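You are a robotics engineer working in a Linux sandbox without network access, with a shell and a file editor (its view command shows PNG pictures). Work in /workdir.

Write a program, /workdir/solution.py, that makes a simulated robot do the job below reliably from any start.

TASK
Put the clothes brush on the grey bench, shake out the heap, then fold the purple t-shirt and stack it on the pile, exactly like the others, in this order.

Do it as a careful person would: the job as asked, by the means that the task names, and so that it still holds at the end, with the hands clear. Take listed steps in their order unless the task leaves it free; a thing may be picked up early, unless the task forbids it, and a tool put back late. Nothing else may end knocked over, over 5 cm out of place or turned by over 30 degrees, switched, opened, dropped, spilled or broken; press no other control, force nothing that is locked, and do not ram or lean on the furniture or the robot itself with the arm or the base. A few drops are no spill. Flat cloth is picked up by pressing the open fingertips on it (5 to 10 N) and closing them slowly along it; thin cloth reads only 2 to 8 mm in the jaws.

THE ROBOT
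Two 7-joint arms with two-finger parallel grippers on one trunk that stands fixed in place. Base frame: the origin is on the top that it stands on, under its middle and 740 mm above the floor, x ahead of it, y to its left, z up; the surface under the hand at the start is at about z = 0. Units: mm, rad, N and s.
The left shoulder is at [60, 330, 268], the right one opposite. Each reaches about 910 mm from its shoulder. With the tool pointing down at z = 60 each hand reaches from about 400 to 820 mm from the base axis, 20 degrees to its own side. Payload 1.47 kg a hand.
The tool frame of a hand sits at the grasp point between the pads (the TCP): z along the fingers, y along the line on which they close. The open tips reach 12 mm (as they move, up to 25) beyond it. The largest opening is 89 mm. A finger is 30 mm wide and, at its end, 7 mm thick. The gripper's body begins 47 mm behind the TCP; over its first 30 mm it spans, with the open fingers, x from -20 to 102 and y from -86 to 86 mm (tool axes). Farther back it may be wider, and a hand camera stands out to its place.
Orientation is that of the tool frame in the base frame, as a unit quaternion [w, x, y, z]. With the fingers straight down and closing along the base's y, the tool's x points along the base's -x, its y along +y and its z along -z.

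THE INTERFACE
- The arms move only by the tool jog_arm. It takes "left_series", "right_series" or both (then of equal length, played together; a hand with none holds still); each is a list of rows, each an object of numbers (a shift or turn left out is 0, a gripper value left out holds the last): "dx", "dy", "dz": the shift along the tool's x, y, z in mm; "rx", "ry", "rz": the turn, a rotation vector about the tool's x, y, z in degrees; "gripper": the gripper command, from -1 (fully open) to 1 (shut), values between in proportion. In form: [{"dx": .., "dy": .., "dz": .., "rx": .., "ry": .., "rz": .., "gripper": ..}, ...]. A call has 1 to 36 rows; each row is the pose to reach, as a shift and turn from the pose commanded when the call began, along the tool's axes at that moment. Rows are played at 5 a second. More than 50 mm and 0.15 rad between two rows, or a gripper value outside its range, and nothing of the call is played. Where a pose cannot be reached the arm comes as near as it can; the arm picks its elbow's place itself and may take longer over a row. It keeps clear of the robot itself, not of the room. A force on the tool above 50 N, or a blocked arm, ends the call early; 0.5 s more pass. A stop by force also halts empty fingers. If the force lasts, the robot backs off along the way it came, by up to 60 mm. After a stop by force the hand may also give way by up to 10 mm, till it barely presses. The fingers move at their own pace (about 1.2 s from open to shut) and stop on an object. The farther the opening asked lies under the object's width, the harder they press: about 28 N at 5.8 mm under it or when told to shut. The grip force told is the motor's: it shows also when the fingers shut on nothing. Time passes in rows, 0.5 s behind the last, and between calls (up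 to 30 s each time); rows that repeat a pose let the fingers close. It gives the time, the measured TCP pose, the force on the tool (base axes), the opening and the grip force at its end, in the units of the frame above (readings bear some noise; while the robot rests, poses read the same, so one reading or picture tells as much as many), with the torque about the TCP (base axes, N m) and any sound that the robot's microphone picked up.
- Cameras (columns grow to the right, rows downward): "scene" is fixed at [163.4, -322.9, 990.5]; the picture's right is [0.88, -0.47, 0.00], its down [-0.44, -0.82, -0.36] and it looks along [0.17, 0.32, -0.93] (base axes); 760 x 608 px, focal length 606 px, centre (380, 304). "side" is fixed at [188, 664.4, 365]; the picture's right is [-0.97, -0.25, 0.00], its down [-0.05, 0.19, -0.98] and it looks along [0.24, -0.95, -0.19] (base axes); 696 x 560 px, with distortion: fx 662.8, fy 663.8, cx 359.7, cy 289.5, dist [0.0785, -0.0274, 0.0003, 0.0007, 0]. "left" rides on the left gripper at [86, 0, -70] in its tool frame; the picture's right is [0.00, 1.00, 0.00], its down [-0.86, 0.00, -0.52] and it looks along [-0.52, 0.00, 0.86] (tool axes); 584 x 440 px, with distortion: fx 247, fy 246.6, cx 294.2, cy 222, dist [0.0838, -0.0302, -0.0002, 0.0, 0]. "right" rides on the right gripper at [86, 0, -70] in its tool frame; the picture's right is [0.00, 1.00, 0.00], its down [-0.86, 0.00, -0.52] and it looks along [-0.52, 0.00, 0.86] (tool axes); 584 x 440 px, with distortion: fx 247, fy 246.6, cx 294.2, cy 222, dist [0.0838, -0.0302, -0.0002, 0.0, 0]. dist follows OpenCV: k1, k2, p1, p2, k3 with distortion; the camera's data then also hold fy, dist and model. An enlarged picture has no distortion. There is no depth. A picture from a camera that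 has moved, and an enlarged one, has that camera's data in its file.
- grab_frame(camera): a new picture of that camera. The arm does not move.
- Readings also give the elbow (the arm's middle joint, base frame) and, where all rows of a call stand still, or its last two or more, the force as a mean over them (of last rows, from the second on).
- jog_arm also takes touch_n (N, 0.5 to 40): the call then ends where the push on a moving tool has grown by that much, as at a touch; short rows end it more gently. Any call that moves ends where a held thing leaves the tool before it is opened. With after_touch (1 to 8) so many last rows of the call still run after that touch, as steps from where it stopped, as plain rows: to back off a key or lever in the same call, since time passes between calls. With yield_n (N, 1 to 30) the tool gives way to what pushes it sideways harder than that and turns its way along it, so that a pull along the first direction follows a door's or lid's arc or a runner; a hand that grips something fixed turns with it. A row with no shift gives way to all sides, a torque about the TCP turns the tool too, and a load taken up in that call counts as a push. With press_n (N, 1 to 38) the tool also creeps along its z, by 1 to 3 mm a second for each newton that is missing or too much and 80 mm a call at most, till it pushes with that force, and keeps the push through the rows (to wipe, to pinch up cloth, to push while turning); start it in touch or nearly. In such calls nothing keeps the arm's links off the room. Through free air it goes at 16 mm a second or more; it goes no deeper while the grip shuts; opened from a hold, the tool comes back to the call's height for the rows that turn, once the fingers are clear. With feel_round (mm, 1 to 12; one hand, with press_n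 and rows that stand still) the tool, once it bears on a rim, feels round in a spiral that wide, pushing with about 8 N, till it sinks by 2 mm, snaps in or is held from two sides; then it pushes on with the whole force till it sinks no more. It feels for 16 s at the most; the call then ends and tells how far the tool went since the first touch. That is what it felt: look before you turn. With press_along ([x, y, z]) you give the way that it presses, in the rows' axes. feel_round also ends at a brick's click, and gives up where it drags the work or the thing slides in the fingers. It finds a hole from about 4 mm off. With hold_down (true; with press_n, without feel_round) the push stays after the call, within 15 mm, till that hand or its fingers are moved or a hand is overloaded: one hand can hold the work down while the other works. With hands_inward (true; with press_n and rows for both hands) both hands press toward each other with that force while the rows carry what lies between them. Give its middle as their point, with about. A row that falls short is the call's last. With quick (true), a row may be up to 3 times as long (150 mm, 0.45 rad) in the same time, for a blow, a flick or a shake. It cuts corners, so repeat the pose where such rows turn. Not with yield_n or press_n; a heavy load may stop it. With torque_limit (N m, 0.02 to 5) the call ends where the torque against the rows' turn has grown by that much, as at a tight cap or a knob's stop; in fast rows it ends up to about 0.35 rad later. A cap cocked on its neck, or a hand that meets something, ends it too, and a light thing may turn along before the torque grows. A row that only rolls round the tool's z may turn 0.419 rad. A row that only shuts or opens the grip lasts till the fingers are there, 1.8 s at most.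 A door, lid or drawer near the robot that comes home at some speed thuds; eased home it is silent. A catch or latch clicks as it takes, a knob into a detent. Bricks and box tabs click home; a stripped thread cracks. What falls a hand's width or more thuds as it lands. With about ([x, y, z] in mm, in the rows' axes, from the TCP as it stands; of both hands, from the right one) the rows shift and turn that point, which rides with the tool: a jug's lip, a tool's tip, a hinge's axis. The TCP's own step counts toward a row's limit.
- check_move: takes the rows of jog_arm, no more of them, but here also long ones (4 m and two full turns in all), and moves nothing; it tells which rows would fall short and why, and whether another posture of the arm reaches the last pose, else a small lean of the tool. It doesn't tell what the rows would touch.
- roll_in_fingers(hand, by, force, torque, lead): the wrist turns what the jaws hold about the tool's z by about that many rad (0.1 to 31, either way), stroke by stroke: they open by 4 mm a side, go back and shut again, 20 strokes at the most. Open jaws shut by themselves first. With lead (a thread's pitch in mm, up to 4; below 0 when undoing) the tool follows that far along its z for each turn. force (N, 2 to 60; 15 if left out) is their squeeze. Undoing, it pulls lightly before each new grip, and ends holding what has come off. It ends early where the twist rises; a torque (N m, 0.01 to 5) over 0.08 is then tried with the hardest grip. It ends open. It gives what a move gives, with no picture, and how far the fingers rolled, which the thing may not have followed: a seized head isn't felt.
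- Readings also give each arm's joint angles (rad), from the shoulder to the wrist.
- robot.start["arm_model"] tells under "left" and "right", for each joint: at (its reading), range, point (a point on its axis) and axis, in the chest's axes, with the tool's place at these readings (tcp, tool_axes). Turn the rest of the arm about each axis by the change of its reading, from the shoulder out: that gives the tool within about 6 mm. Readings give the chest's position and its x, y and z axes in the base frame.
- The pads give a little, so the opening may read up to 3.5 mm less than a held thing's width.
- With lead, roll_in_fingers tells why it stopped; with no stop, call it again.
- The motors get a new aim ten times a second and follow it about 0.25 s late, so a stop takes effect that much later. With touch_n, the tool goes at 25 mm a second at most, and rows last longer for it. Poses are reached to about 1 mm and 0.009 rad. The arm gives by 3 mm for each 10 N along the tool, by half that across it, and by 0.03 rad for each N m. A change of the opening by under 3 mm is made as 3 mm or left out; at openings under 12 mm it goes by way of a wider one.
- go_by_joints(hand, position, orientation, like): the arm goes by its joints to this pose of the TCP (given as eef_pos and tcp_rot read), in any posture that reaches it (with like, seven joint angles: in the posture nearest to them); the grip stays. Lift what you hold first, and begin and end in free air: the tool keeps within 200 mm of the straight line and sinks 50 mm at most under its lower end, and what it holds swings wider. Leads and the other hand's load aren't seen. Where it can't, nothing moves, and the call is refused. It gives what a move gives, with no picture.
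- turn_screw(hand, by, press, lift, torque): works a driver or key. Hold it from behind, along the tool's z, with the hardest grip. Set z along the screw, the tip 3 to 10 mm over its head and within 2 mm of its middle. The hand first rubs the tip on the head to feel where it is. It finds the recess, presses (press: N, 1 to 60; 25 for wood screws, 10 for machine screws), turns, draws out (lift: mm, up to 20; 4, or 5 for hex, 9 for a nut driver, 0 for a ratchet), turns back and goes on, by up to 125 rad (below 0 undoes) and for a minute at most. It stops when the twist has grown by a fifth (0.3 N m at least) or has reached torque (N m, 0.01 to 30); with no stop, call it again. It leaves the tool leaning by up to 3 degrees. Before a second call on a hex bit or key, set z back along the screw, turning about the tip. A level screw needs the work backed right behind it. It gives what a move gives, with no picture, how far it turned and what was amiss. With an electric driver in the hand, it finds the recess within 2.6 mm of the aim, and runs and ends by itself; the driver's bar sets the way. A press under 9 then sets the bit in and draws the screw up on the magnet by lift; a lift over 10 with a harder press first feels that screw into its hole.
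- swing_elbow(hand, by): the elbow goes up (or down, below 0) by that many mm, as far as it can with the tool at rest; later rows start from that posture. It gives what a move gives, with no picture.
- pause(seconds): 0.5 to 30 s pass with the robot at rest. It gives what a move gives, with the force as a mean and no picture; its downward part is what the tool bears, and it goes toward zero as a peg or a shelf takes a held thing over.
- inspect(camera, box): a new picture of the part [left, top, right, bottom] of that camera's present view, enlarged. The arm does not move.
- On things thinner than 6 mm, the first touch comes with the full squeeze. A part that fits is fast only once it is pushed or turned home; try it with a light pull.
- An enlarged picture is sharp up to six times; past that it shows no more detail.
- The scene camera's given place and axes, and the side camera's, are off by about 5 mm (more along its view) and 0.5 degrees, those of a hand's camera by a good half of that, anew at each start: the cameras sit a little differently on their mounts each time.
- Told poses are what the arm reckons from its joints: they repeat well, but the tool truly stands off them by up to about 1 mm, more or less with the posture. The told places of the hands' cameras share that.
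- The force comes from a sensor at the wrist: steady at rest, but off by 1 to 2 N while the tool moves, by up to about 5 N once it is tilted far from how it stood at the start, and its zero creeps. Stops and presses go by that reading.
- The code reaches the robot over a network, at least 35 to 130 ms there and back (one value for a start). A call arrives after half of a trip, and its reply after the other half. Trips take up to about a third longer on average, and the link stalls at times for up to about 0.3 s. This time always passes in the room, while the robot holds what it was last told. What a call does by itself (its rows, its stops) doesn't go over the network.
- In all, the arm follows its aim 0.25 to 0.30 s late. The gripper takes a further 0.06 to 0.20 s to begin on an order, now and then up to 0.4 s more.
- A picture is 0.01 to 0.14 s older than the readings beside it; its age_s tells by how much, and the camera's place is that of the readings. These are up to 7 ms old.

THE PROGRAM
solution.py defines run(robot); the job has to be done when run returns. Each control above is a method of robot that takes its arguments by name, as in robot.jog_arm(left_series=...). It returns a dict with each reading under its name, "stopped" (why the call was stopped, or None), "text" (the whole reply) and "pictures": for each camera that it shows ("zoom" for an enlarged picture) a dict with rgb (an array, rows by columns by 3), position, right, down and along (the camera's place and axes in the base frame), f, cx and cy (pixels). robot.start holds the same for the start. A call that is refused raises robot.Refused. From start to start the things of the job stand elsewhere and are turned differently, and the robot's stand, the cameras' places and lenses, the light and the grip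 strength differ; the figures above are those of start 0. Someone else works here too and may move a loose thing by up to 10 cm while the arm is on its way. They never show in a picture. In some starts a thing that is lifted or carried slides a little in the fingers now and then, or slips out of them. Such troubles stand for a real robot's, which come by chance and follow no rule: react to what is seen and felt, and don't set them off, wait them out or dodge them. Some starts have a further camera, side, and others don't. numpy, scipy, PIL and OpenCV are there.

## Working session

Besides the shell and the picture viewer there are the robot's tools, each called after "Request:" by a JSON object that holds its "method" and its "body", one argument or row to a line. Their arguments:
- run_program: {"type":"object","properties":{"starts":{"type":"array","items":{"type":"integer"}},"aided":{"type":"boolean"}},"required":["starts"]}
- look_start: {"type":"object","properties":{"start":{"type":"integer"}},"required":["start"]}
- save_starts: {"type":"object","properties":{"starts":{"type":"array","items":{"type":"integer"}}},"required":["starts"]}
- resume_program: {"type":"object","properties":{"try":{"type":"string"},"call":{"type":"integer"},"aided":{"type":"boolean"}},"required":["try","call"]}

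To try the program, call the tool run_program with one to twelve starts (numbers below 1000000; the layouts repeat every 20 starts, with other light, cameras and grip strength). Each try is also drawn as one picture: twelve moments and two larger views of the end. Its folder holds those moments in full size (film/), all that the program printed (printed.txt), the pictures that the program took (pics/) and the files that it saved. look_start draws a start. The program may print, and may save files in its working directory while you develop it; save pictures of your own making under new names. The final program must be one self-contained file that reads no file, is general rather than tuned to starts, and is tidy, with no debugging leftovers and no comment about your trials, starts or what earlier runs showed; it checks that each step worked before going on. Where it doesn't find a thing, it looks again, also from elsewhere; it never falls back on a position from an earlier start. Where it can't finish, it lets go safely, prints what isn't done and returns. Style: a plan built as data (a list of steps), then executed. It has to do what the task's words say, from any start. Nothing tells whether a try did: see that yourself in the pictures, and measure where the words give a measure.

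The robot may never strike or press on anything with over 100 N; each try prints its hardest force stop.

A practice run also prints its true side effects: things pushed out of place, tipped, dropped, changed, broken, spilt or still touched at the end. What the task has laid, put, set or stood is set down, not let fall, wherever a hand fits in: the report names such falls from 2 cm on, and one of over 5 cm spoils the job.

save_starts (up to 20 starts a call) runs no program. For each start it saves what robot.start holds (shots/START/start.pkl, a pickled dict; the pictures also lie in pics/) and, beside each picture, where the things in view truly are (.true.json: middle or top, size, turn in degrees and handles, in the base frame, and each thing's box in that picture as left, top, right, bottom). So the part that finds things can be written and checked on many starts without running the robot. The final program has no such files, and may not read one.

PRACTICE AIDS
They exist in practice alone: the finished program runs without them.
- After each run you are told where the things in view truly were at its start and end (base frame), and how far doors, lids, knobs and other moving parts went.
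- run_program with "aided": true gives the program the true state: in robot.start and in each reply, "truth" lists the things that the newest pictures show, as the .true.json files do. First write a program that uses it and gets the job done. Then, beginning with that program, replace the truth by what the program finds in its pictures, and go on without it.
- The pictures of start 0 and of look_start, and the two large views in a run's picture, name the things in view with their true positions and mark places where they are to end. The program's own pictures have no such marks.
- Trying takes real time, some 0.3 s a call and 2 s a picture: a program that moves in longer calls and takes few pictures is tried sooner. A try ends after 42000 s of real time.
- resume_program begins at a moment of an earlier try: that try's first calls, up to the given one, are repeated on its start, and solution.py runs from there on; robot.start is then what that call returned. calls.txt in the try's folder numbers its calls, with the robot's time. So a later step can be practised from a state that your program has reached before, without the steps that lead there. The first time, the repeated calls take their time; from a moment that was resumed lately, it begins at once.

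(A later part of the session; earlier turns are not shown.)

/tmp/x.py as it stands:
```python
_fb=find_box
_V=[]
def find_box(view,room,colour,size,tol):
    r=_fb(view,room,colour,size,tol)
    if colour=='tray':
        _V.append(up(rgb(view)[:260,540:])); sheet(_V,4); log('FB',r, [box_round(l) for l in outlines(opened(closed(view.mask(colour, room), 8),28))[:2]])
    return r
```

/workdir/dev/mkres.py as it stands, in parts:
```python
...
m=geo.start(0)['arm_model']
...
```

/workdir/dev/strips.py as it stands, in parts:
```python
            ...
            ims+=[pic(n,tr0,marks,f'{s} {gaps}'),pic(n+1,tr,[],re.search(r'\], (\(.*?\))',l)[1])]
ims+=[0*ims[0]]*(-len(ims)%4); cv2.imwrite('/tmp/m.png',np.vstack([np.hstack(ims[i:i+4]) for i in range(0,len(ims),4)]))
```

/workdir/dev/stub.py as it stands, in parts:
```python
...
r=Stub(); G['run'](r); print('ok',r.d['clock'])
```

```bash
cd /workdir; for s in 81 85 92 96; do echo "#### $s"; awk '/===== stack it/{f=1} /===== check the pile/{if(f) exit} f' runs/026_start$s/log.txt | grep -v "SHOT\|UNWIND" | sed -e 's/ e\[.*//' -e "s/{'quick': True}//" | cut -c1-170 | awk '/> skim/{getline; getline x; print x; next} /> see_sh/{next} {print}' | head -30; done
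```

```text
#### 81
 533.4 ===== stack it on the pile real 139 min
 533.4 > touch_down (239.9, 285.5) 
 533.4 < touch_down -200.0
 542.0   jog 34 {}  | l [270, -315, 376, 86, 41] gap 9.1 g23.9 F[-0.6, -1.3, -0.7]
 546.7   jog 7 {}  | l [212, -346, 379, 85, 42] gap 9.1 g24.5 F[-0.6, -1.7, -0.9]
 554.6   jog 31 {}  | l [537, -369, 172, 85, 36] gap 55.9 g0.0 F[-1.5, 0.4, -1.1]
 554.6 ===== smooth the shoulders real 153 min
 557.8   jog 8 {quick: True}  | l [389, 306, 269, 61, 0] gap 88.9 g0.0 F[-0.2, 0.0, 0.3]
 560.8   jog 4 {quick: True}  | l [269, 591, 311, 51, 0] gap 88.9 g0.0 F[-0.4, 0.6, 0.0]
 565.4   jog 8 {quick: True}  | r [372, -466, 370, -24, 22] gap 88.4 g0.0 F[-0.3, -0.3, -0.3]
 565.4 < see_shoulders ([177.5, -1.9], {1: 53.3, -1: 63.2})
 573.6   jog 21 {}  | r [599, -595, 163, -4, 0] gap 55.6 g0.1 F[0.6, 0.6, -0.3]
 580.7   jog 21 {}  | r [612, -395, 164, -4, 8] gap 55.6 g0.0 F[0.2, -0.1, 0.1]
 587.2   jog 16 {}  | r [592, -592, 166, -4, 0] gap 39.5 g0.1 F[0.6, 0.3, 0.1]
 593.1   jog 16 {}  | r [607, -401, 166, -4, 6] gap 39.5 g0.0 F[0.3, 0.2, 0.1]
 594.1   jog 2 {quick: True}  | l [270, 591, 310, 51, 0] gap 88.9 g0.1 F[-0.1, 0.3, 0.2]
 595.8   jog 5 {quick: True}  | r [372, -465, 369, -23, 22] gap 88.9 g0.1 F[-0.5, -0.1, -0.4]
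 595.8 < see_shoulders ([209.7, -4.6], {1: 5.6, -1: 2.6})
#### 85
 505.7 ===== stack it on the pile real 122 min
 505.7 > touch_down (221.5, 280.8) 
 505.7 < touch_down -200.0
 510.5   jog 19 {}  | l [499, 52, 302, 40, 21] gap 9.6 g24.5 F[-0.6, 0.6, -1.7]
 517.4   jog 20 {}  | l [157, -82, 380, 97, 0] gap 9.6 g23.5 F[1.0, -0.4, -2.4]
 523.9   jog 28 {}  | l [456, 29, 172, 96, 0] gap 55.7 g0.1 F[0.5, -0.4, -0.1]
 523.9 ===== smooth the shoulders real 132 min
 526.0   jog 7 {quick: True}  | l [269, 590, 311, 51, 0] gap 89.0 g0.0 F[0.1, 0.4, 0.4]
 529.6   jog 6 {quick: True}  | r [344, -142, 370, 33, 14] gap 88.3 g0.0 F[0.4, 0.0, -1.4]
 529.6 < see_shoulders ([152.5, -3.8], {1: 51.6, -1: 52.0})
 536.3   jog 21 {}  | r [584, -151, 164, 21, 16] gap 56.3 g0.1 F[0.1, 0.1, -1.4]
 543.8   jog 21 {}  | r [513, 38, 163, 21, 0] gap 56.3 g0.0 F[-0.1, 0.3, -0.8]
 549.1   jog 17 {}  | r [577, -146, 166, 21, 12] gap 40.3 g0.0 F[0.4, -0.6, -0.5]
 555.6   jog 16 {}  | r [511, 31, 166, 21, 0] gap 40.3 g0.0 F[0.1, -0.2, -1.2]
 556.7   jog 2 {quick: True}  | l [270, 590, 310, 51, 0] gap 89.0 g0.0 F[0.2, 0.2, -0.9]
 558.4   jog 5 {quick: True}  | r [341, -140, 369, 34, 14] gap 89.0 g0.1 F[0.6, -0.4, -1.4]
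 558.4 < see_shoulders ([262.5, 2.0], {1: 221.0, -1: 262.5})
 565.7   jog 25 {} stopped in row 21 (right hand): the force on the tool passed its limit at 57 N (the readings are from after the stop); the commanded pose is now the me
 565.7 !!!!! smooth the shoulders Trouble('the arm was stopped: stopped in row 21 (right hand): the force on the tool passed its limit at 57 N (the readings are from afte
 567.3   jog 2 {quick: True}  | l [270, 590, 310, 51, 0] gap 89.0 g0.2 F[0.1, 0.4, -0.7]
 570.1   jog 10 {quick: True}  | r [302, -391, 305, -14, 0] gap 89.0 g0.1 F[-0.1, -0.3, -1.0]
 570.1    TEXT ([2.3, 1.4, -4.6]) {stopped: None, clock: 570.1, right joints allow a turn about the tool's z of: (4.7, -4.9), the right wrist leant on something, up to 38
 571.2   jog 2 {quick: True}  | l [270, 590, 310, 51, 0] gap 89.0 g0.0 F[0.1, 0.1, -0.6]
 571.2 ===== smooth the shoulders real 147 min
 572.3   jog 2 {quick: True}  | l [270, 590, 310, 51, 0] gap 89.0 g0.1 F[0.1, 0.0, -0.4]
 574.5   jog 4 {quick: True}  | r [349, -196, 353, 22, 16] gap 89.0 g0.0 F[-0.1, -0.4, -0.8]
 576.8   jog 2 {quick: True}  | r [343, -140, 370, 34, 14] gap 89.0 g0.1 F[0.2, -0.7, -0.9]
 576.8 < see_shoulders ([308.0, -2.7], {1: 266.6, -1: 204.0})
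 585.4   jog 22 {}  | r [659, 93, 162, 20, 60] gap 56.0 g0.1 F[0.9, -0.7, -2.8]
 591.0   jog 27 {} stopped in row 18 (right hand): the arm was blocked; the commanded pose is now the measured one | r [678, -99, 66, 20, 70] gap 56.0 g0.1 F[0.1, -0.5, -
#### 92
 519.8 ===== stack it on the pile real 127 min
 519.8 > touch_down (231.4, 298.5) 
 519.8 < touch_down -176.0
 527.3   jog 32 {}  | l [270, -147, 377, 96, 3] gap 6.5 g18.3 F[0.1, 0.4, -1.8]
 533.9   jog 20 {}  | l [145, -487, 379, 78, 90] gap 6.5 g18.1 F[0.4, -2.0, -2.9]
 540.9   jog 31 {}  | l [457, -451, 171, 77, 46] gap 56.0 g0.1 F[-0.5, 0.5, -2.2]
 540.9 ===== smooth the shoulders real 138 min
 544.3   jog 9 {quick: True}  | l [391, 306, 272, 58, 0] gap 88.7 g0.0 F[-0.4, 0.5, -1.4]
 548.7   jog 4 {quick: True}  | l [271, 590, 310, 51, 0] gap 88.7 g0.0 F[-0.4, 0.9, -1.4]
 554.0   jog 10 {quick: True}  | r [310, -559, 370, -43, 22] gap 88.7 g0.1 F[0.5, -0.7, -0.6]
 554.0 < see_shoulders ([198.9, -7.1], {1: 64.8, -1: 67.9})
 561.3   jog 22 {}  | r [566, -662, 163, 7, 10] gap 56.0 g0.1 F[0.7, -0.6, -0.6]
 567.2   jog 21 {}  | r [543, -464, 163, 7, 0] gap 56.0 g0.0 F[0.6, -0.4, 0.1]
 572.3   jog 17 {}  | r [560, -659, 166, 6, 6] gap 40.1 g0.1 F[0.5, -0.7, -0.6]
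 578.1   jog 16 {}  | r [540, -470, 164, 7, 0] gap 40.1 g0.0 F[0.8, -0.1, -0.5]
 579.2   jog 2 {quick: True}  | l [270, 590, 310, 51, 0] gap 88.7 g0.1 F[-0.2, 0.7, -1.1]
 580.8   jog 5 {quick: True}  | r [310, -559, 370, -43, 22] gap 88.7 g0.1 F[0.2, -0.4, -0.6]
 580.8 < see_shoulders ([197.6, -7.9], {1: 33.8, -1: 32.3})
 589.5   jog 21 {}  | r [543, -465, 162, 7, 0] gap 56.4 g0.1 F[0.6, -0.2, -0.2]
 597.2   jog 21 {}  | r [563, -665, 163, 6, 8] gap 56.4 g0.0 F[0.9, -0.5, -0.5]
 602.1   jog 16 {}  | r [538, -470, 166, 6, 0] gap 40.1 g0.2 F[0.6, -0.5, -0.8]
 607.1   jog 16 {}  | r [559, -659, 166, 7, 4] gap 40.1 g0.1 F[0.7, -0.1, -0.5]
 608.2   jog 2 {quick: True}  | l [270, 590, 311, 52, 0] gap 88.7 g0.1 F[-0.2, 1.2, -1.4]
 609.8   jog 5 {quick: True}  | r [309, -560, 370, -43, 23] gap 88.7 g0.1 F[0.5, -0.8, 0.2]
 611.0 < see_shoulders ([198.4, -8.0], {1: 33.6, -1: 30.1})
 618.2   jog 21 {}  | r [543, -465, 166, 6, 0] gap 56.0 g0.0 F[0.8, -0.7, -0.4]
 624.4   jog 21 {}  | r [567, -663, 162, 7, 8] gap 56.0 g0.0 F[0.4, -0.1, -0.7]
 629.3   jog 16 {}  | r [538, -470, 165, 7, 0] gap 40.1 g0.2 F[0.2, -0.1, -0.7]
 636.1   jog 17 {}  | r [560, -661, 166, 6, 6] gap 40.1 g0.0 F[0.4, -0.7, -0.1]
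 637.2   jog 2 {quick: True}  | l [269, 590, 309, 51, 0] gap 88.7 g0.0 F[-0.2, 0.9, -0.7]
#### 96
 598.0 ===== stack it on the pile real 153 min
 598.0 > touch_down (230.5, 276.7) 
 598.0 < touch_down -184.0
 602.5   jog 18 {}  | l [531, 14, 293, 26, 22] gap 11.2 g24.1 F[0.3, 0.0, -1.2]
 607.6   jog 15 {}  | l [200, 73, 380, 78, 0] gap 10.8 g22.0 F[0.6, 0.1, -0.8]
 610.3   jog 5 {}  | l [158, 72, 379, 78, 0] gap 10.8 g22.9 F[0.8, 0.0, -1.0]
 616.5   jog 27 {}  | l [451, 11, 171, 79, 0] gap 56.5 g0.1 F[0.9, 0.9, -0.1]
 616.5 ===== smooth the shoulders real 165 min
 618.7   jog 7 {quick: True}  | l [272, 590, 312, 51, 0] gap 88.8 g0.1 F[0.5, 0.9, 0.2]
 622.3   jog 3 {quick: True}  | r [336, -132, 314, 56, 12] gap 79.5 g0.0 F[0.1, -0.6, -0.5]
 625.9   jog 2 {quick: True}  | r [302, -91, 370, 45, 8] gap 88.8 g0.0 F[0.0, -0.4, -0.4]
 625.9 < see_shoulders ([156.5, -5.7], {1: 64.0, -1: 53.5})
 632.6   jog 21 {}  | r [511, -25, 163, -12, 0] gap 55.5 g0.1 F[-0.1, -0.4, -0.8]
 641.4   jog 21 {}  | r [469, -220, 163, -12, 0] gap 55.5 g0.1 F[0.2, -0.5, -0.3]
 648.0   jog 16 {}  | r [504, -27, 164, -12, 0] gap 39.5 g0.0 F[0.2, -0.3, -0.4]
 653.0   jog 16 {}  | r [465, -214, 165, -12, 0] gap 39.5 g0.1 F[0.2, -0.6, -0.4]
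 654.1   jog 2 {quick: True}  | l [270, 590, 311, 51, 0] gap 88.8 g0.1 F[0.5, 0.5, 0.2]
 655.8   jog 5 {quick: True}  | r [302, -91, 370, 45, 8] gap 88.8 g0.1 F[-0.2, -0.6, -0.2]
 655.8 < see_shoulders ([185.7, -15.0], {1: 20.7, -1: -17.9})
 662.8   jog 21 {}  | r [537, -39, 164, -12, 0] gap 55.5 g0.0 F[0.0, -0.5, -0.4]
 668.8   jog 16 {}  | r [531, -43, 165, -12, 0] gap 39.5 g0.0 F[0.4, -0.4, -0.8]
 669.9   jog 2 {quick: True}  | l [269, 590, 310, 51, 0] gap 88.8 g0.0 F[0.2, 0.4, 0.2]
 671.5   jog 5 {quick: True}  | r [302, -92, 371, 45, 8] gap 88.5 g0.2 F[0.2, -1.0, -0.5]
 671.5 < see_shoulders ([186.1, -15.0], {1: 19.7, -1: -18.5})
```

```bash
cd /workdir; python3 - <<'E'
import cv2,numpy as np
rows=[]
for s in (81,85,92,96,93):
    im=cv2.imread(f'runs/026_start{s}/seq.png'); n=im.shape[1]//400
    print(s,n)
    im=np.hstack([im,np.zeros((400,400*max(0,5-n),3),'u1')])[:,:2000]
    cv2.putText(im,str(s),(3,20),0,.7,(0,255,255),2)
    rows.append(im)
cv2.imwrite('/tmp/m.png',cv2.resize(np.vstack(rows),None,fx=.8,fy=.8,interpolation=cv2.INTER_AREA))
E
```

```text
81 2
85 3
92 5
96 3
93 4
```

View /tmp/m.png

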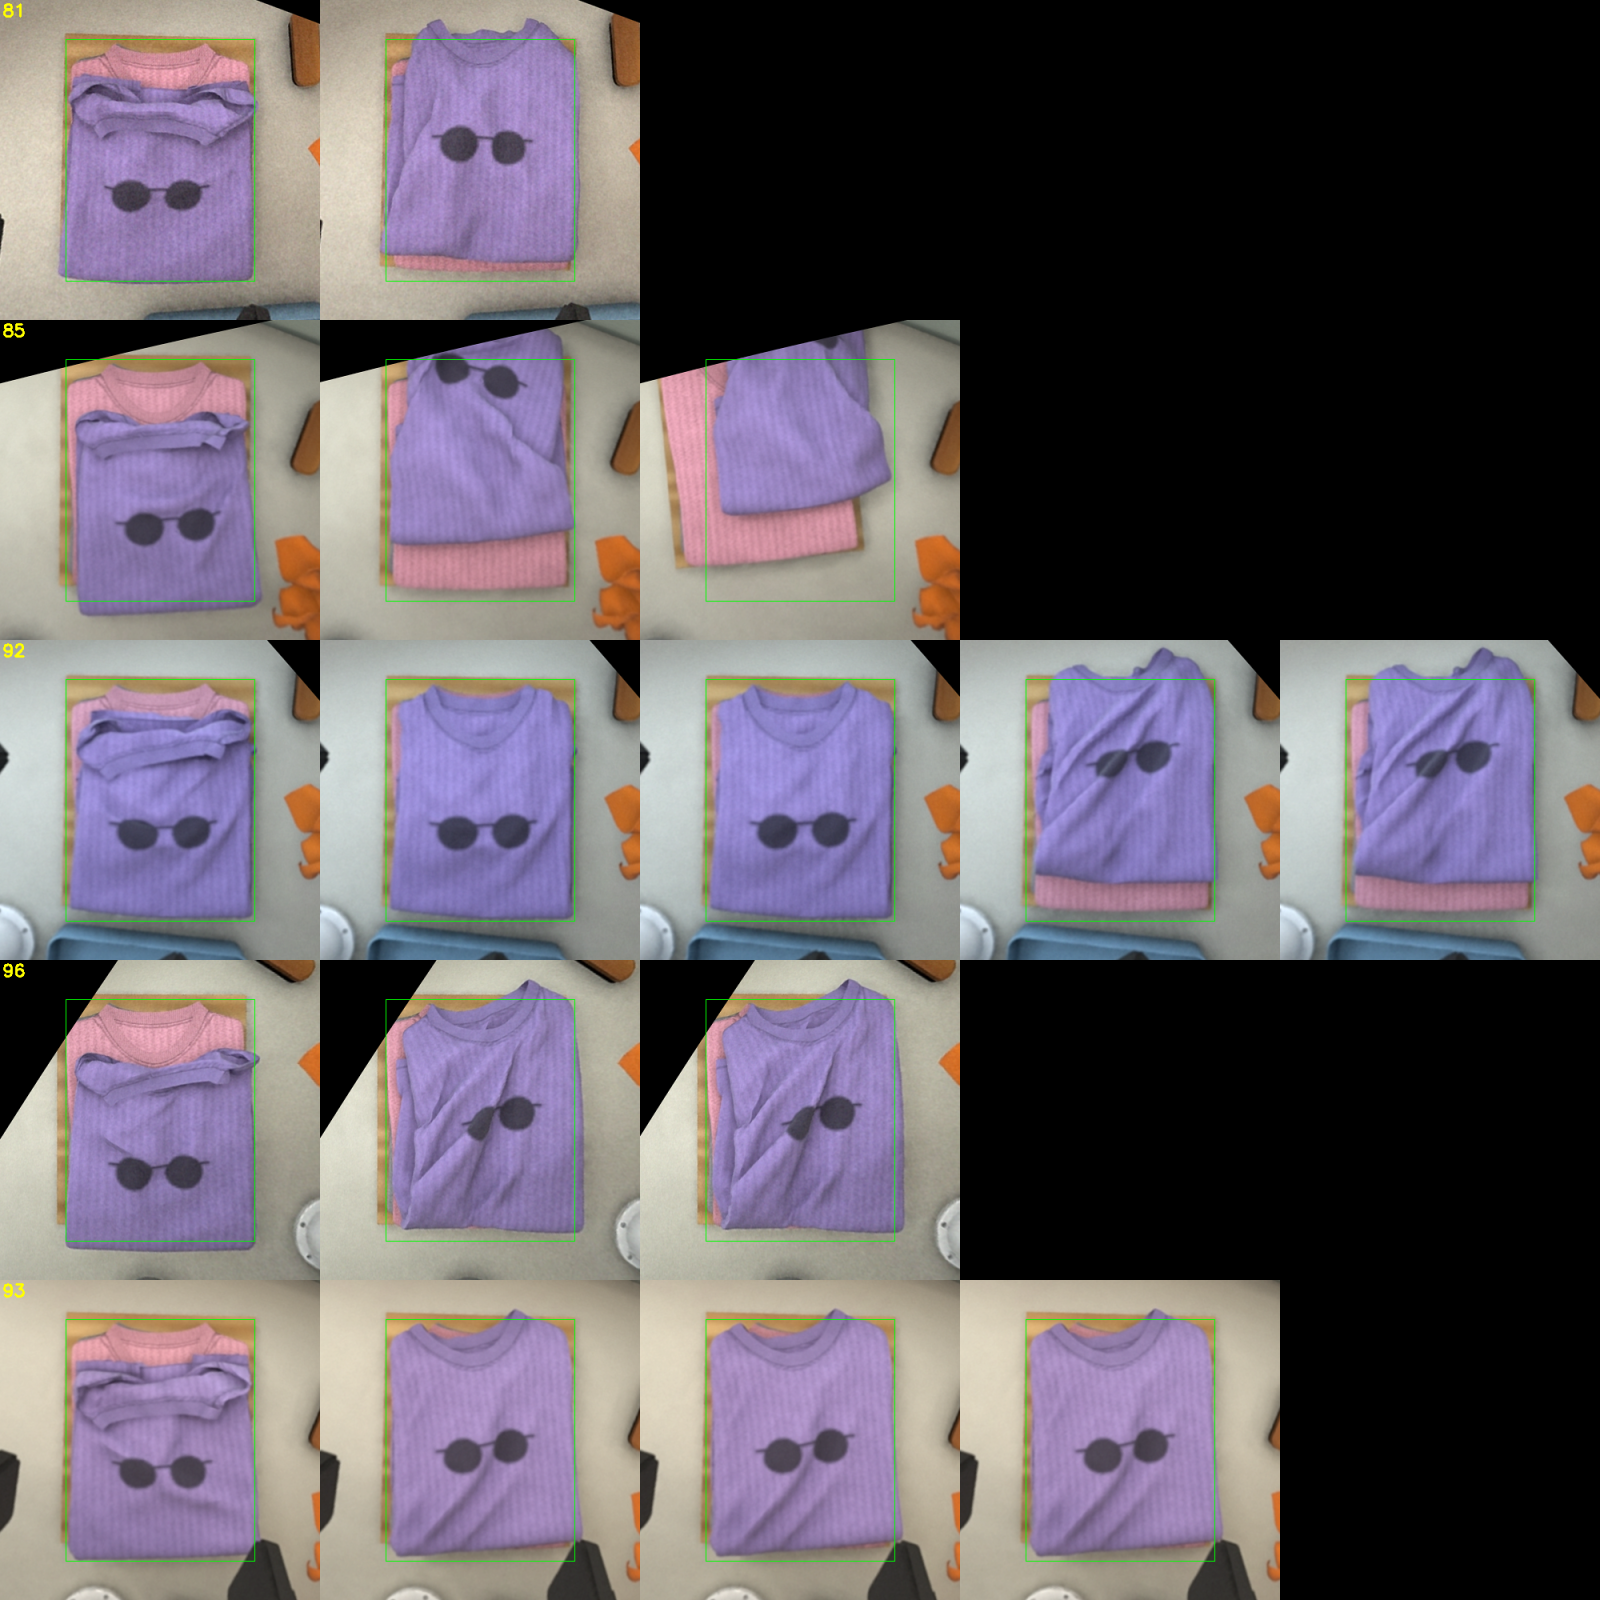

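```bash
cd /workdir; python3 - <<'E'
import cv2,numpy as np
rows=[]
for s in ('019','020','021','022','025'):
    im=cv2.imread(f'runs/{s}_start68/seq.png'); print(s,im.shape)
    rows.append(im)
W=max(r.shape[1] for r in rows)
im=np.vstack([np.hstack([r,np.zeros((r.shape[0],W-r.shape[1],3),'u1')]) for r in rows])
f=min(1,1900/W, 1900/im.shape[0])
cv2.imwrite('/tmp/m.png',cv2.resize(im,None,fx=f,fy=f,interpolation=cv2.INTER_AREA))
E
cat dev/rh.py; for r in 019 021 022; do echo "## $r"; awk '/^def experiment/{f=1} f' runs/${r}_start68/solution.py | head -24; done; cat dev/res.sh dev/mkres.py
```

```text
019 (600, 1600, 3)
020 (600, 1600, 3)
021 (600, 1200, 3)
022 (600, 1600, 3)
025 (600, 400, 3)

# ---- resume harness
def _ortho(job, p, z=62, size=480, px=400):
    t = np.linspace(size / 2, -size / 2, px); A, B = np.meshgrid(t, t, indexing='ij'); P = job.pile.middle + turned(np.dstack([A, B]), job.pile.angle)
    im = cv2.remap(p['rgb'], *project(p, np.dstack([P, np.full_like(A, z)])), cv2.INTER_CUBIC).astype('f4'); im = np.clip(im * 215 / np.percentile(im, 97), 0, 255).astype('u1')[..., ::-1].copy()
    k = px / size; cv2.rectangle(im, (int(px / 2 - 143 * k), int(px / 2 - 186 * k)), (int(px / 2 + 143 * k), int(px / 2 + 186 * k)), (0, 255, 0), 1); return im
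def _sidev(job, px=400):
    A, Z = np.meshgrid(np.linspace(240, -240, px), np.linspace(200, -40, px // 2)); P = job.pile.middle + A[..., None] * direction(job.pile.angle)
    try: p = job.robot.grab_frame(camera='side')['pictures']['side']
    except Exception: return np.zeros((px // 2, px, 3), 'u1')
    im = cv2.remap(p['rgb'], *project(p, np.dstack([P, Z])), cv2.INTER_CUBIC).astype('f4'); return np.clip(im * 215 / np.percentile(im, 97), 0, 255).astype('u1')[..., ::-1].copy()
_IMS = []
def see(job, tag):
    p = job.look({'right': job.pile.middle}, z=370)[0]; _truth(job, None); im = np.vstack([_ortho(job, p), _sidev(job)]); cv2.putText(im, tag, (3, 14), 0, .5, (0, 255, 255)); _IMS.append(im)
    ims = _IMS + [0 * im] * (-len(_IMS) % 4 * (len(_IMS) > 4)); cv2.imwrite('seq.png', np.vstack([np.hstack(ims[i:i + 4]) for i in range(0, len(ims), 4)]))
    t = [t for t in DBG['truth'] if 'purple' in t['name']][0]; loc = lambda P: np.column_stack([job.pile.local(np.atleast_2d(P)[:, :2]), np.atleast_2d(P)[:, 2:]]).round().astype(int).tolist()
    _bi.print(tag, f"[{(_time.time() - DBG['t0']) / 60:.0f} min] corners", loc(t['corners']), 'own', loc(t['own_corners']), 'neck', loc(t['neck']), 'top', t['top_z'])
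    return np.array(loc(t['neck'])[0], float)
def park(job):
    job.arms.move({'left': [{'z': 200}, {'place': [480, 330], 'z': 480, 'heading': 0, **UPRIGHT, 'opening': WIDE_OPEN}]})
def path(job, pts, opening=80, speed=12, across_axis=True, hand='right', **k):
    """pts: (along, across, tip height[, tilt])"""
    pile = job.pile; head = heading_along(hand, pile.at(*pts[0][:2]), pile.angle + (0 if across_axis else 90)); dz = float(np.interp(opening, *FINGER_REACH)) - TIP
    W = [{'place': pile.at(*p[:2]), 'z': p[2] + dz, 'tilt': p[3] if len(p) > 3 else 0} for p in pts]
    job.arms.move({hand: [{**W[0], 'z': 165, 'heading': head, 'slant': 0, 'opening': opening}]}); job.arms.move({hand: [W[0]]}, speed=STEADY)
    job.arms.move({hand: [*W[1:], {}]}, speed=speed, **k); job.arms.move({hand: [{'z': 165}]}, speed=STEADY)
def run(robot):
    DBG.update(log=open('log.txt', 'w'), n=0, t0=_time.time(), limit=lambda: False)
    robot.start.setdefault('arm_model', _MODEL); job = Job(robot); DBG['job'] = job
    job.room = job.arms.room = _ROOM; job.pile = job.packet = _PILE; job.stacked = True
    job.arms.opening = dict.fromkeys(HANDS, 0.0); job.arms.holding = set(HANDS); job.arms.tilt_and_slant = dict.fromkeys(HANDS, (0.0, 5.0))
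    experiment(job, job.pile, job.pile.local(job.arms.bar()[:2])[0], PILE_HEIGHT + 28)
def profile(job):
    job.packet = job.pile; pics = [job.picture('right')]; heights = 12 + PILE_HEIGHT * np.clip(1.2 - job.pile.distance(MAP) / 80, 0, 1)
    job.seen = Shirt(View(pics, heights, job.room)); edge = job.pile.local(job.seen.edge); front = edge[edge[:, 0] > 0]
    mid = np.mean(np.percentile(edge[edge[:, 0] > -20, 1], [3, 97]))
    _bi.print('   mid', round(mid), 'edges', np.percentile(edge, [1, 99], axis=0).T.round().tolist(), 'far', [round(front[np.abs(front[:, 1] - mid - y) < 10, 0].max(initial=0)) for y in range(120, -121, -20)])
    return mid, {side: np.mean([front[np.abs(front[:, 1] - mid - y * side) < 10, 0].max(initial=0) for y in (45, 65, 85, 105)]) for side in (1, -1)}
def release(job, pile, end, low, sweep=55):
    job.arms.carry([{"place": pile.at(end + 20), "z": low + 8, "slant": -10, "opening": 56}, {},
                    {"place": pile.at(end + 20 + sweep), "z": low + 6, "speed": SLOW}, {"z": low + 100, "slant": 0}])
def stroke(job, a, b, opening=60, force=3, speed=8):
    pile = job.pile; heading = heading_along('right', pile.at(*a), pile.angle)
    job.arms.move({"right": [{"place": pile.at(*a), "z": PILE_HEIGHT + 110, "heading": heading, **UPRIGHT, "opening": opening}, {"z": PILE_HEIGHT + 18, "speed": STEADY}]})
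    job.arms.move({"right": [*[{}] * 4, {"place": pile.at(*b)}, {}]}, speed=speed, press_n=force)
    job.arms.move({"right": [{"z": PILE_HEIGHT + 110}]}, speed=STEADY)
def loop(job, n=5, target=156, opening=60, lat=72, out=0):
    for _ in range(n):
        mid, far = profile(job); side = min(far, key=far.get)
        if target - far[side] < 11: break
        a = min(far[side] - 30, 2 * far[side] - target)
        stroke(job, (a, mid + lat * side), (target - 28, mid + (lat + out) * side), opening); see(job, f'side {side} from {a:.0f}')
## 019
def experiment(job, pile, end, low):
    job.arms.carry([{"place": pile.at(end + 20), "z": low + 8, "slant": -10, "opening": 56}, {},
                    {"place": pile.at(end + 75), "z": low + 6, "speed": SLOW}, {"z": low + 100, "slant": 0}])
    park(job); n = see(job, 'released'); u = direction(pile.angle)
    job.stroke(pile.at(n[0] + 15, n[1]), 100 * u, 3); n = see(job, 'centre stroke 100')
    for side in (1, -1):
        job.stroke(pile.at(65, 75 * side), 70 * u, 3); see(job, f'side {side} stroke 70')
## 021
def experiment(job, pile, end, low):
    release(job, pile, end, low); park(job); m = -7
    path(job, [(40, m, 78), (100, m, 72), (190, m, 64)], opening=89, speed=14); see(job, 'skim 78-64'); profile(job)
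    for side in (1, -1):
        path(job, [(60, m + 75 * side, 76), (110, m + 75 * side, 70), (190, m + 75 * side, 62)], opening=60, speed=14); see(job, f'skim side {side}'); profile(job)
## 022
def experiment(job, pile, end, low):
    release(job, pile, end, low); park(job); m = -7
    for side in (1, -1):
        path(job, [(35, m + 62 * side, 78), (100, m + 72 * side, 70), (190, m + 100 * side, 58)], opening=56, speed=14); see(job, f'fan {side}'); profile(job)
    for side in (1, -1):
        path(job, [(112, m + 55 * side, 60), (185, m + 95 * side, 51)], opening=40, speed=14); see(job, f'low fan {side}'); profile(job)
#!/bin/bash
bash /workdir/dev/mk.sh p1.py p2.py p3.py p4.py dbg.py _res.py rh.py x.py && python3 /workdir/dev/stub.py | tail -1
# mkres.py runDir  -> dev/_res.py : the state a resumed job needs (room, pile, arm model)
import json
import sys; sys.path.insert(0,'/workdir/dev')
from replay import *
import replay
d='/workdir/runs/'+sys.argv[1]; P=replay._pics(d); room=find_room(View([geo.loadpic(f) for _,f in P[:2]],0.,None)); t1=float(sys.argv[2])
for l in open(d+'/log.txt'):
    if '< find (' in l and l.strip().endswith('44.0)') and float(l.split()[0])<t1: v=ast.literal_eval(l.split('< find ')[1].replace('Box',''))[0]
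m=geo.start(0)['arm_model']
open('/workdir/dev/_res.py','w').write(f"\n_ROOM = Room({room.near}, {room.back}, {room.right}, {room.left})\n_PILE = Box(np.array({list(v[0])}), PACKET, {v[2]})\n_MODEL = {json.dumps(m, default=lambda a: np.asarray(a).tolist()).replace('false','False')}\n")
print(room, v)
```

View /tmp/m.png

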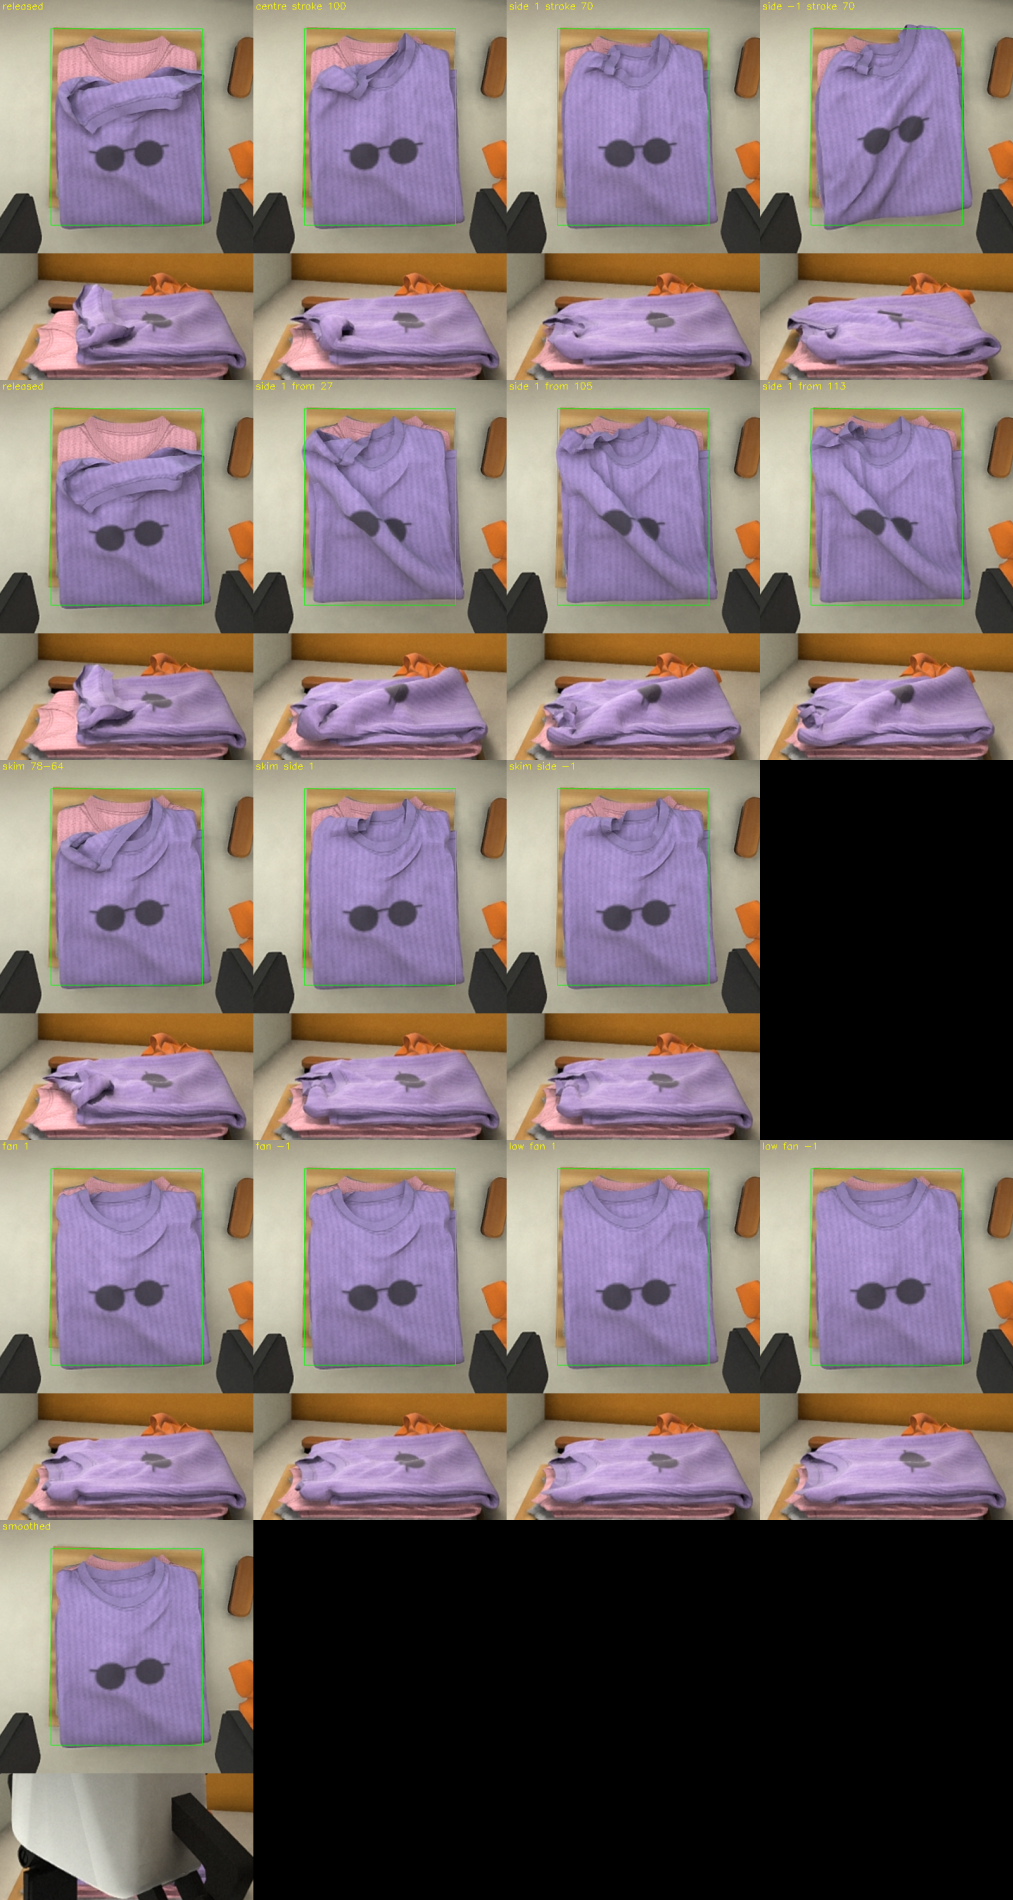

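```bash
cd /workdir; cat runs/022_start68/printed.txt | cut -c1-260; cat runs/021_start68/printed.txt | cut -c1-260; cat dev/x.py; cat dev/p2.py
```

```text
fan 1 [2 min] corners [[-199, 128, 51], [-186, -159, 58], [142, -130, 54], [132, 128, 59]] own [[82, 63, 53], [97, -58, 59], [19, 45, 67], [22, -2, 49]] neck [[145, 22, 46]] top 83.0
   mid -6 edges [[-195.0, 161.0], [-153.0, 137.0]] far [138, 146, 149, 144, 145, 145, 148, 156, 163, 158, 147, 144, 145]
fan -1 [3 min] corners [[-199, 128, 51], [-186, -159, 58], [142, -130, 54], [132, 128, 59]] own [[82, 63, 53], [97, -58, 59], [19, 45, 67], [22, -2, 49]] neck [[145, 22, 46]] top 83.0
   mid -6 edges [[-196.0, 161.0], [-154.0, 136.0]] far [139, 148, 149, 144, 145, 146, 150, 158, 166, 155, 146, 145, 144]
low fan 1 [4 min] corners [[-199, 128, 51], [-186, -159, 58], [142, -131, 54], [142, 127, 61]] own [[81, 62, 52], [97, -58, 59], [19, 45, 67], [22, -2, 49]] neck [[145, 22, 46]] top 82.0
   mid -6 edges [[-196.0, 161.0], [-153.0, 137.0]] far [149, 160, 157, 145, 145, 146, 150, 155, 165, 154, 147, 144, 144]
low fan -1 [5 min] corners [[-199, 128, 51], [-186, -159, 58], [141, -135, 45], [142, 127, 61]] own [[81, 62, 52], [97, -58, 59], [19, 45, 67], [22, -3, 49]] neck [[146, 21, 46]] top 81.0
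   mid -6 edges [[-196.0, 166.0], [-153.0, 137.0]] far [151, 158, 160, 146, 146, 148, 149, 155, 167, 169, 152, 148, 144]
skim 78-64 [2 min] corners [[-199, 128, 51], [-186, -159, 57], [142, -128, 54], [84, 128, 47]] own [[81, 63, 52], [98, -56, 58], [18, 45, 66], [22, -3, 49]] neck [[97, -12, 65]] top 113.0
   mid -6 edges [[-195.0, 163.0], [-154.0, 136.0]] far [96, 102, 104, 104, 110, 118, 126, 136, 167, 162, 149, 147, 145]
skim side 1 [3 min] corners [[-199, 128, 51], [-186, -159, 57], [142, -129, 54], [120, 111, 59]] own [[82, 62, 52], [98, -57, 58], [19, 45, 67], [22, -3, 49]] neck [[146, 13, 50]] top 86.0
   mid -7 edges [[-196.0, 164.0], [-153.0, 136.0]] far [131, 137, 134, 133, 132, 146, 148, 151, 167, 162, 148, 146, 144]
skim side -1 [4 min] corners [[-199, 128, 51], [-186, -159, 57], [143, -129, 54], [120, 111, 59]] own [[82, 62, 52], [98, -57, 58], [19, 45, 67], [22, -3, 49]] neck [[146, 13, 50]] top 86.0
   mid -7 edges [[-195.0, 164.0], [-153.0, 136.0]] far [134, 136, 134, 133, 131, 146, 147, 149, 168, 164, 150, 147, 146]

def experiment(job, pile, end, low):
    release(job, pile, end, low); job.packet = Box(pile.middle, (363.7, 286.9), pile.angle)
    job.smooth(); see(job, 'smoothed')
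    try: job.check_pile(); _bi.print('check ok')
    except Trouble as t: _bi.print('check', t)
    _bi.print(job.seen.folded(pile.angle), pile)


# ---------------------------------------------------------------- seeing
# The hand cameras' pictures are laid onto a level plane: row and column of that map are x and y.

CELL = 2.5
MAP_ORIGIN = np.array([-200.0, -1100.0])
MAP = np.stack(np.meshgrid(np.arange(MAP_ORIGIN[0], 850, CELL), np.arange(MAP_ORIGIN[1], 950, CELL), indexing="ij"), -1)
COLOURS = {                     # log(red / green) and log(blue / green), less those of the bench
    "bench": (0.01, -0.01), "shirt": (0.13, 0.48), "pile": (0.39, 0.22), "tray": (-0.38, 0.29),
    "board": (0.24, -0.39), "brush": (0.36, -0.32), "rag": (0.75, -1.05)}
OPEN_FINGER = np.array([        # one finger and half the gripper in a picture, in focal lengths from its middle
    [0.55, 0.14], [0.37, 0.14], [0.32, 0.40], [0.48, 0.74], [0.0, 0.74], [0.0, 1.0], [1.3, 1.0], [1.25, 0.84], [0.93, 0.55]])
SHUT_FINGER = np.array([[0.0, 0.03], [0.14, 0.03], [0.3, 0.5], [0.75, 0.8], [0.8, 1.0], [0.0, 1.0]])


def disc(diameter):
    size = 2 * round(diameter / CELL / 2) + 1
    return cv2.getStructuringElement(cv2.MORPH_ELLIPSE, (size, size))


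def opened(mask, diameter):
    return cv2.morphologyEx(mask.astype(np.uint8), cv2.MORPH_OPEN, disc(diameter)) > 0


def closed(mask, diameter):
    return cv2.morphologyEx(mask.astype(np.uint8), cv2.MORPH_CLOSE, disc(diameter)) > 0


def grown(mask, by):
    return cv2.dilate(mask.astype(np.uint8), disc(2 * by)) > 0


def area(mask):
    return np.count_nonzero(mask) * CELL ** 2


def to_cells(points):
    """Places as the (column, row) pairs that OpenCV draws with."""
    return np.round((np.asarray(points) - MAP_ORIGIN) / CELL)[..., ::-1].astype(np.int32)


def value_at(layer, points):
    cells = np.clip(to_cells(points), 0, [layer.shape[1] - 1, layer.shape[0] - 1])
    return layer[cells[..., 1], cells[..., 0]]


def filled(outline):
    return cv2.fillPoly(np.zeros(MAP.shape[:2], np.uint8), [to_cells(outline)], 1) > 0


def outlines(mask):
    """The outer outlines of a mask's patches, the largest first."""
    found, _ = cv2.findContours(mask.astype(np.uint8), cv2.RETR_EXTERNAL, cv2.CHAIN_APPROX_NONE)
    return [MAP_ORIGIN + CELL * line[:, 0, ::-1] for line in sorted(found, key=cv2.contourArea, reverse=True)]


def box_round(points, near_angle=None):
    """The rectangle that fits an outline best, along its longer side or the side nearest a given angle."""
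    def spread(angle):
        local = turned(points, -angle)
        low, high = np.percentile(local, [4, 96], axis=0)
        return np.minimum(np.abs(np.minimum(local - low, high - local).min(axis=1)), 12).mean(), angle, low, high
    _, angle, low, high = min((spread(angle) for angle in np.arange(-45, 45, 0.5)), key=lambda fit: fit[0])
    middle, size = turned((low + high) / 2, angle), high - low
    crosswise = size[1] > size[0] if near_angle is None else abs(wrap(angle - near_angle, 0, 180)) > 45
    if crosswise:
        angle, size = angle + 90, size[::-1]
    return Box(middle, tuple(size), wrap(angle, near_angle or 0.0, 180))


def project(picture, points):
    """The pixels of points in a picture, and their place in focal lengths from its middle."""
    offset = (points - picture["position"]).astype(np.float32)
    depth = np.maximum(offset @ np.float32(picture["along"]), 1)
    x, y = offset @ np.float32(picture["right"]) / depth, offset @ np.float32(picture["down"]) / depth
    k1, k2 = picture.get("dist", (0, 0))[:2]
    square = np.minimum(x * x + y * y, 2.6)
    scale = 1 + k1 * square + k2 * square * square
    return (np.float32(picture["cx"] + picture["f"] * scale * x),
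            np.float32(picture["cy"] + picture.get("fy", picture["f"]) * scale * y))


class View:
    """Hand camera pictures seen from above, as if everything lay at one height, or at those of a map.

    The top of a heap seems to lie beside it; carve keeps only what all pictures show as shirt.
    """

    def __init__(self, pictures, z, room, carve=False, fingers_open=True):
        self.room = room
        on_bench = room.beyond(MAP) < 0 if room else True
        points = np.dstack([MAP, np.full(MAP.shape[:2], z)])
        layers, weights = [], []
        for picture in pictures:
            u, v = project(picture, points)
            colour = np.log(cv2.GaussianBlur(picture["rgb"].astype(np.float32), (0, 0), 0.7) + 2)
            layer = cv2.remap(colour, u, v, cv2.INTER_LINEAR)
            free = cv2.remap(self.unmasked(picture, fingers_open), u, v, cv2.INTER_NEAREST) > 0
            free &= ~self.behind(picture.get("links", ()), np.asarray(picture["position"]), np.min(z))
            weight = free / length(points - picture["position"])
            layers.append(layer - self.bench_colour(layer[weight * on_bench > 0.8 * np.max(weight * on_bench)]))
            blue = layers[-1][..., 2] - layers[-1][..., 1]
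            weights.append(weight * np.where(carve & (np.abs(blue) < 0.12), 10, 1))
        best = np.argmax(weights, axis=0)
        colour = np.take_along_axis(np.array(layers), best[None, :, :, None], axis=0)[0]
        self.seen = np.max(weights, axis=0) > 0
        self.light = colour[..., 1]
        self.tint = colour[..., [0, 2]] - colour[..., [1]]
        self.kind = np.argmin([self.unlike(np.float32(tint)) for tint in COLOURS.values()], axis=0)

    def unlike(self, tint):
        """The distance from a colour, which a camera may show somewhat paler or stronger."""
        strength = np.clip(self.tint @ tint / (tint @ tint), 0.8, 1.3)
        return length(self.tint - strength[..., None] * tint)

    @staticmethod
    def unmasked(picture, fingers_open):
        free = np.ones(picture["rgb"].shape[:2], np.uint8)
        for side in (1, -1):
            corners = (OPEN_FINGER if fingers_open else SHUT_FINGER) * [side, 1] * picture["f"] + [picture["cx"], picture["cy"]]
            cv2.fillPoly(free, [corners.astype(np.int32)], 0)
        return free

    @staticmethod
    def behind(links, eye, z):
        """Where the arms' links, given as points along them, hide the plane."""
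        hidden = np.zeros(MAP.shape[:2], np.uint8)
        for point in links:
            if point[2] < eye[2] - 60:
                scale = (eye[2] - z) / (eye[2] - point[2])
                centre = eye[:2] + scale * (point[:2] - eye[:2])
                cv2.circle(hidden, to_cells(centre).tolist(), round(55 * scale / CELL), 1, -1)
        return hidden > 0

    @staticmethod
    def bench_colour(samples):
        """The bench is the commonest grey among the brighter samples."""
        samples = samples[samples[:, 1] > np.percentile(samples[:, 1], 25)][::5]
        tint = samples[:, [0, 2]] - samples[:, [1]]
        grey = np.array([0.02, -0.08])
        for radius in (0.22, 0.14, 0.08):
            distance = length(tint - grey)
            near = distance <= max(radius, np.percentile(distance, 3))
            grey = np.median(tint[near], axis=0)
        return np.median(samples[near, 1]) + np.float32([grey[0], 0, grey[1]])

    def mask(self, colour):
        """Where a colour is seen, on the bench or over one of its open edges."""
        walled = (MAP[..., 0] > self.room.back + 15) | (MAP[..., 1] < self.room.right)
        return self.seen & (self.kind == list(COLOURS).index(colour)) & ~walled & (self.room.beyond(MAP) < 100)


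def find_room(view):
    """The bench ends in a dark seam at the back wall, and in a change of colour at either side."""
    x, y = MAP[:, 0, 0], MAP[0, :, 1]
    ahead = np.abs(y) < 330
    rows = np.nonzero((x > 560) & (view.seen[:, ahead].mean(axis=1) > 0.7))[0]
    back = x[rows[np.argmin([np.median(view.light[row, ahead & view.seen[row]]) for row in rows])]] - 10
    band = (x > back - 260) & (x < back - 40)
    layers = cv2.GaussianBlur(np.dstack([view.light, view.tint]), (0, 0), 1.5)
    slope = (np.gradient(layers, axis=1) * ~grown(~view.seen, 12)[..., None])[band].mean(axis=0)
    edge = length(slope) * (np.abs(y - 20) > 250)
    trials = np.arange(-400, 250, CELL)
    score = sum(np.interp(trials + side * BENCH_SIZE[1] / 2, y, edge, 0, 0) for side in (1, -1))
    middle = trials[np.argmax(score)]
    return Room(back - BENCH_SIZE[0], back, middle - BENCH_SIZE[1] / 2, middle + BENCH_SIZE[1] / 2)


def find_box(view, colour, size, tolerance):
    """The patch of a colour whose rectangle is most like the given size, or None."""
    mask = opened(closed(view.mask(colour), 8), min(28, size[1] / 2))
    boxes = []
    for line in outlines(mask)[:4]:
        if len(line) * CELL > size[0]:
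            boxes.append(box_round(line[~value_at(grown(~view.seen, 6), line)] if len(line) > 200 else line))
    best = min(boxes, key=lambda box: np.abs(np.subtract(box.size, size)).max(), default=None)
    return best if best and np.abs(np.subtract(best.size, size)).max() < tolerance else None


def patch_middle(view, colour, otherwise):
    patches = outlines(opened(view.mask(colour), 20))
    return (patches[0].min(axis=0) + patches[0].max(axis=0)) / 2 if patches else otherwise
```

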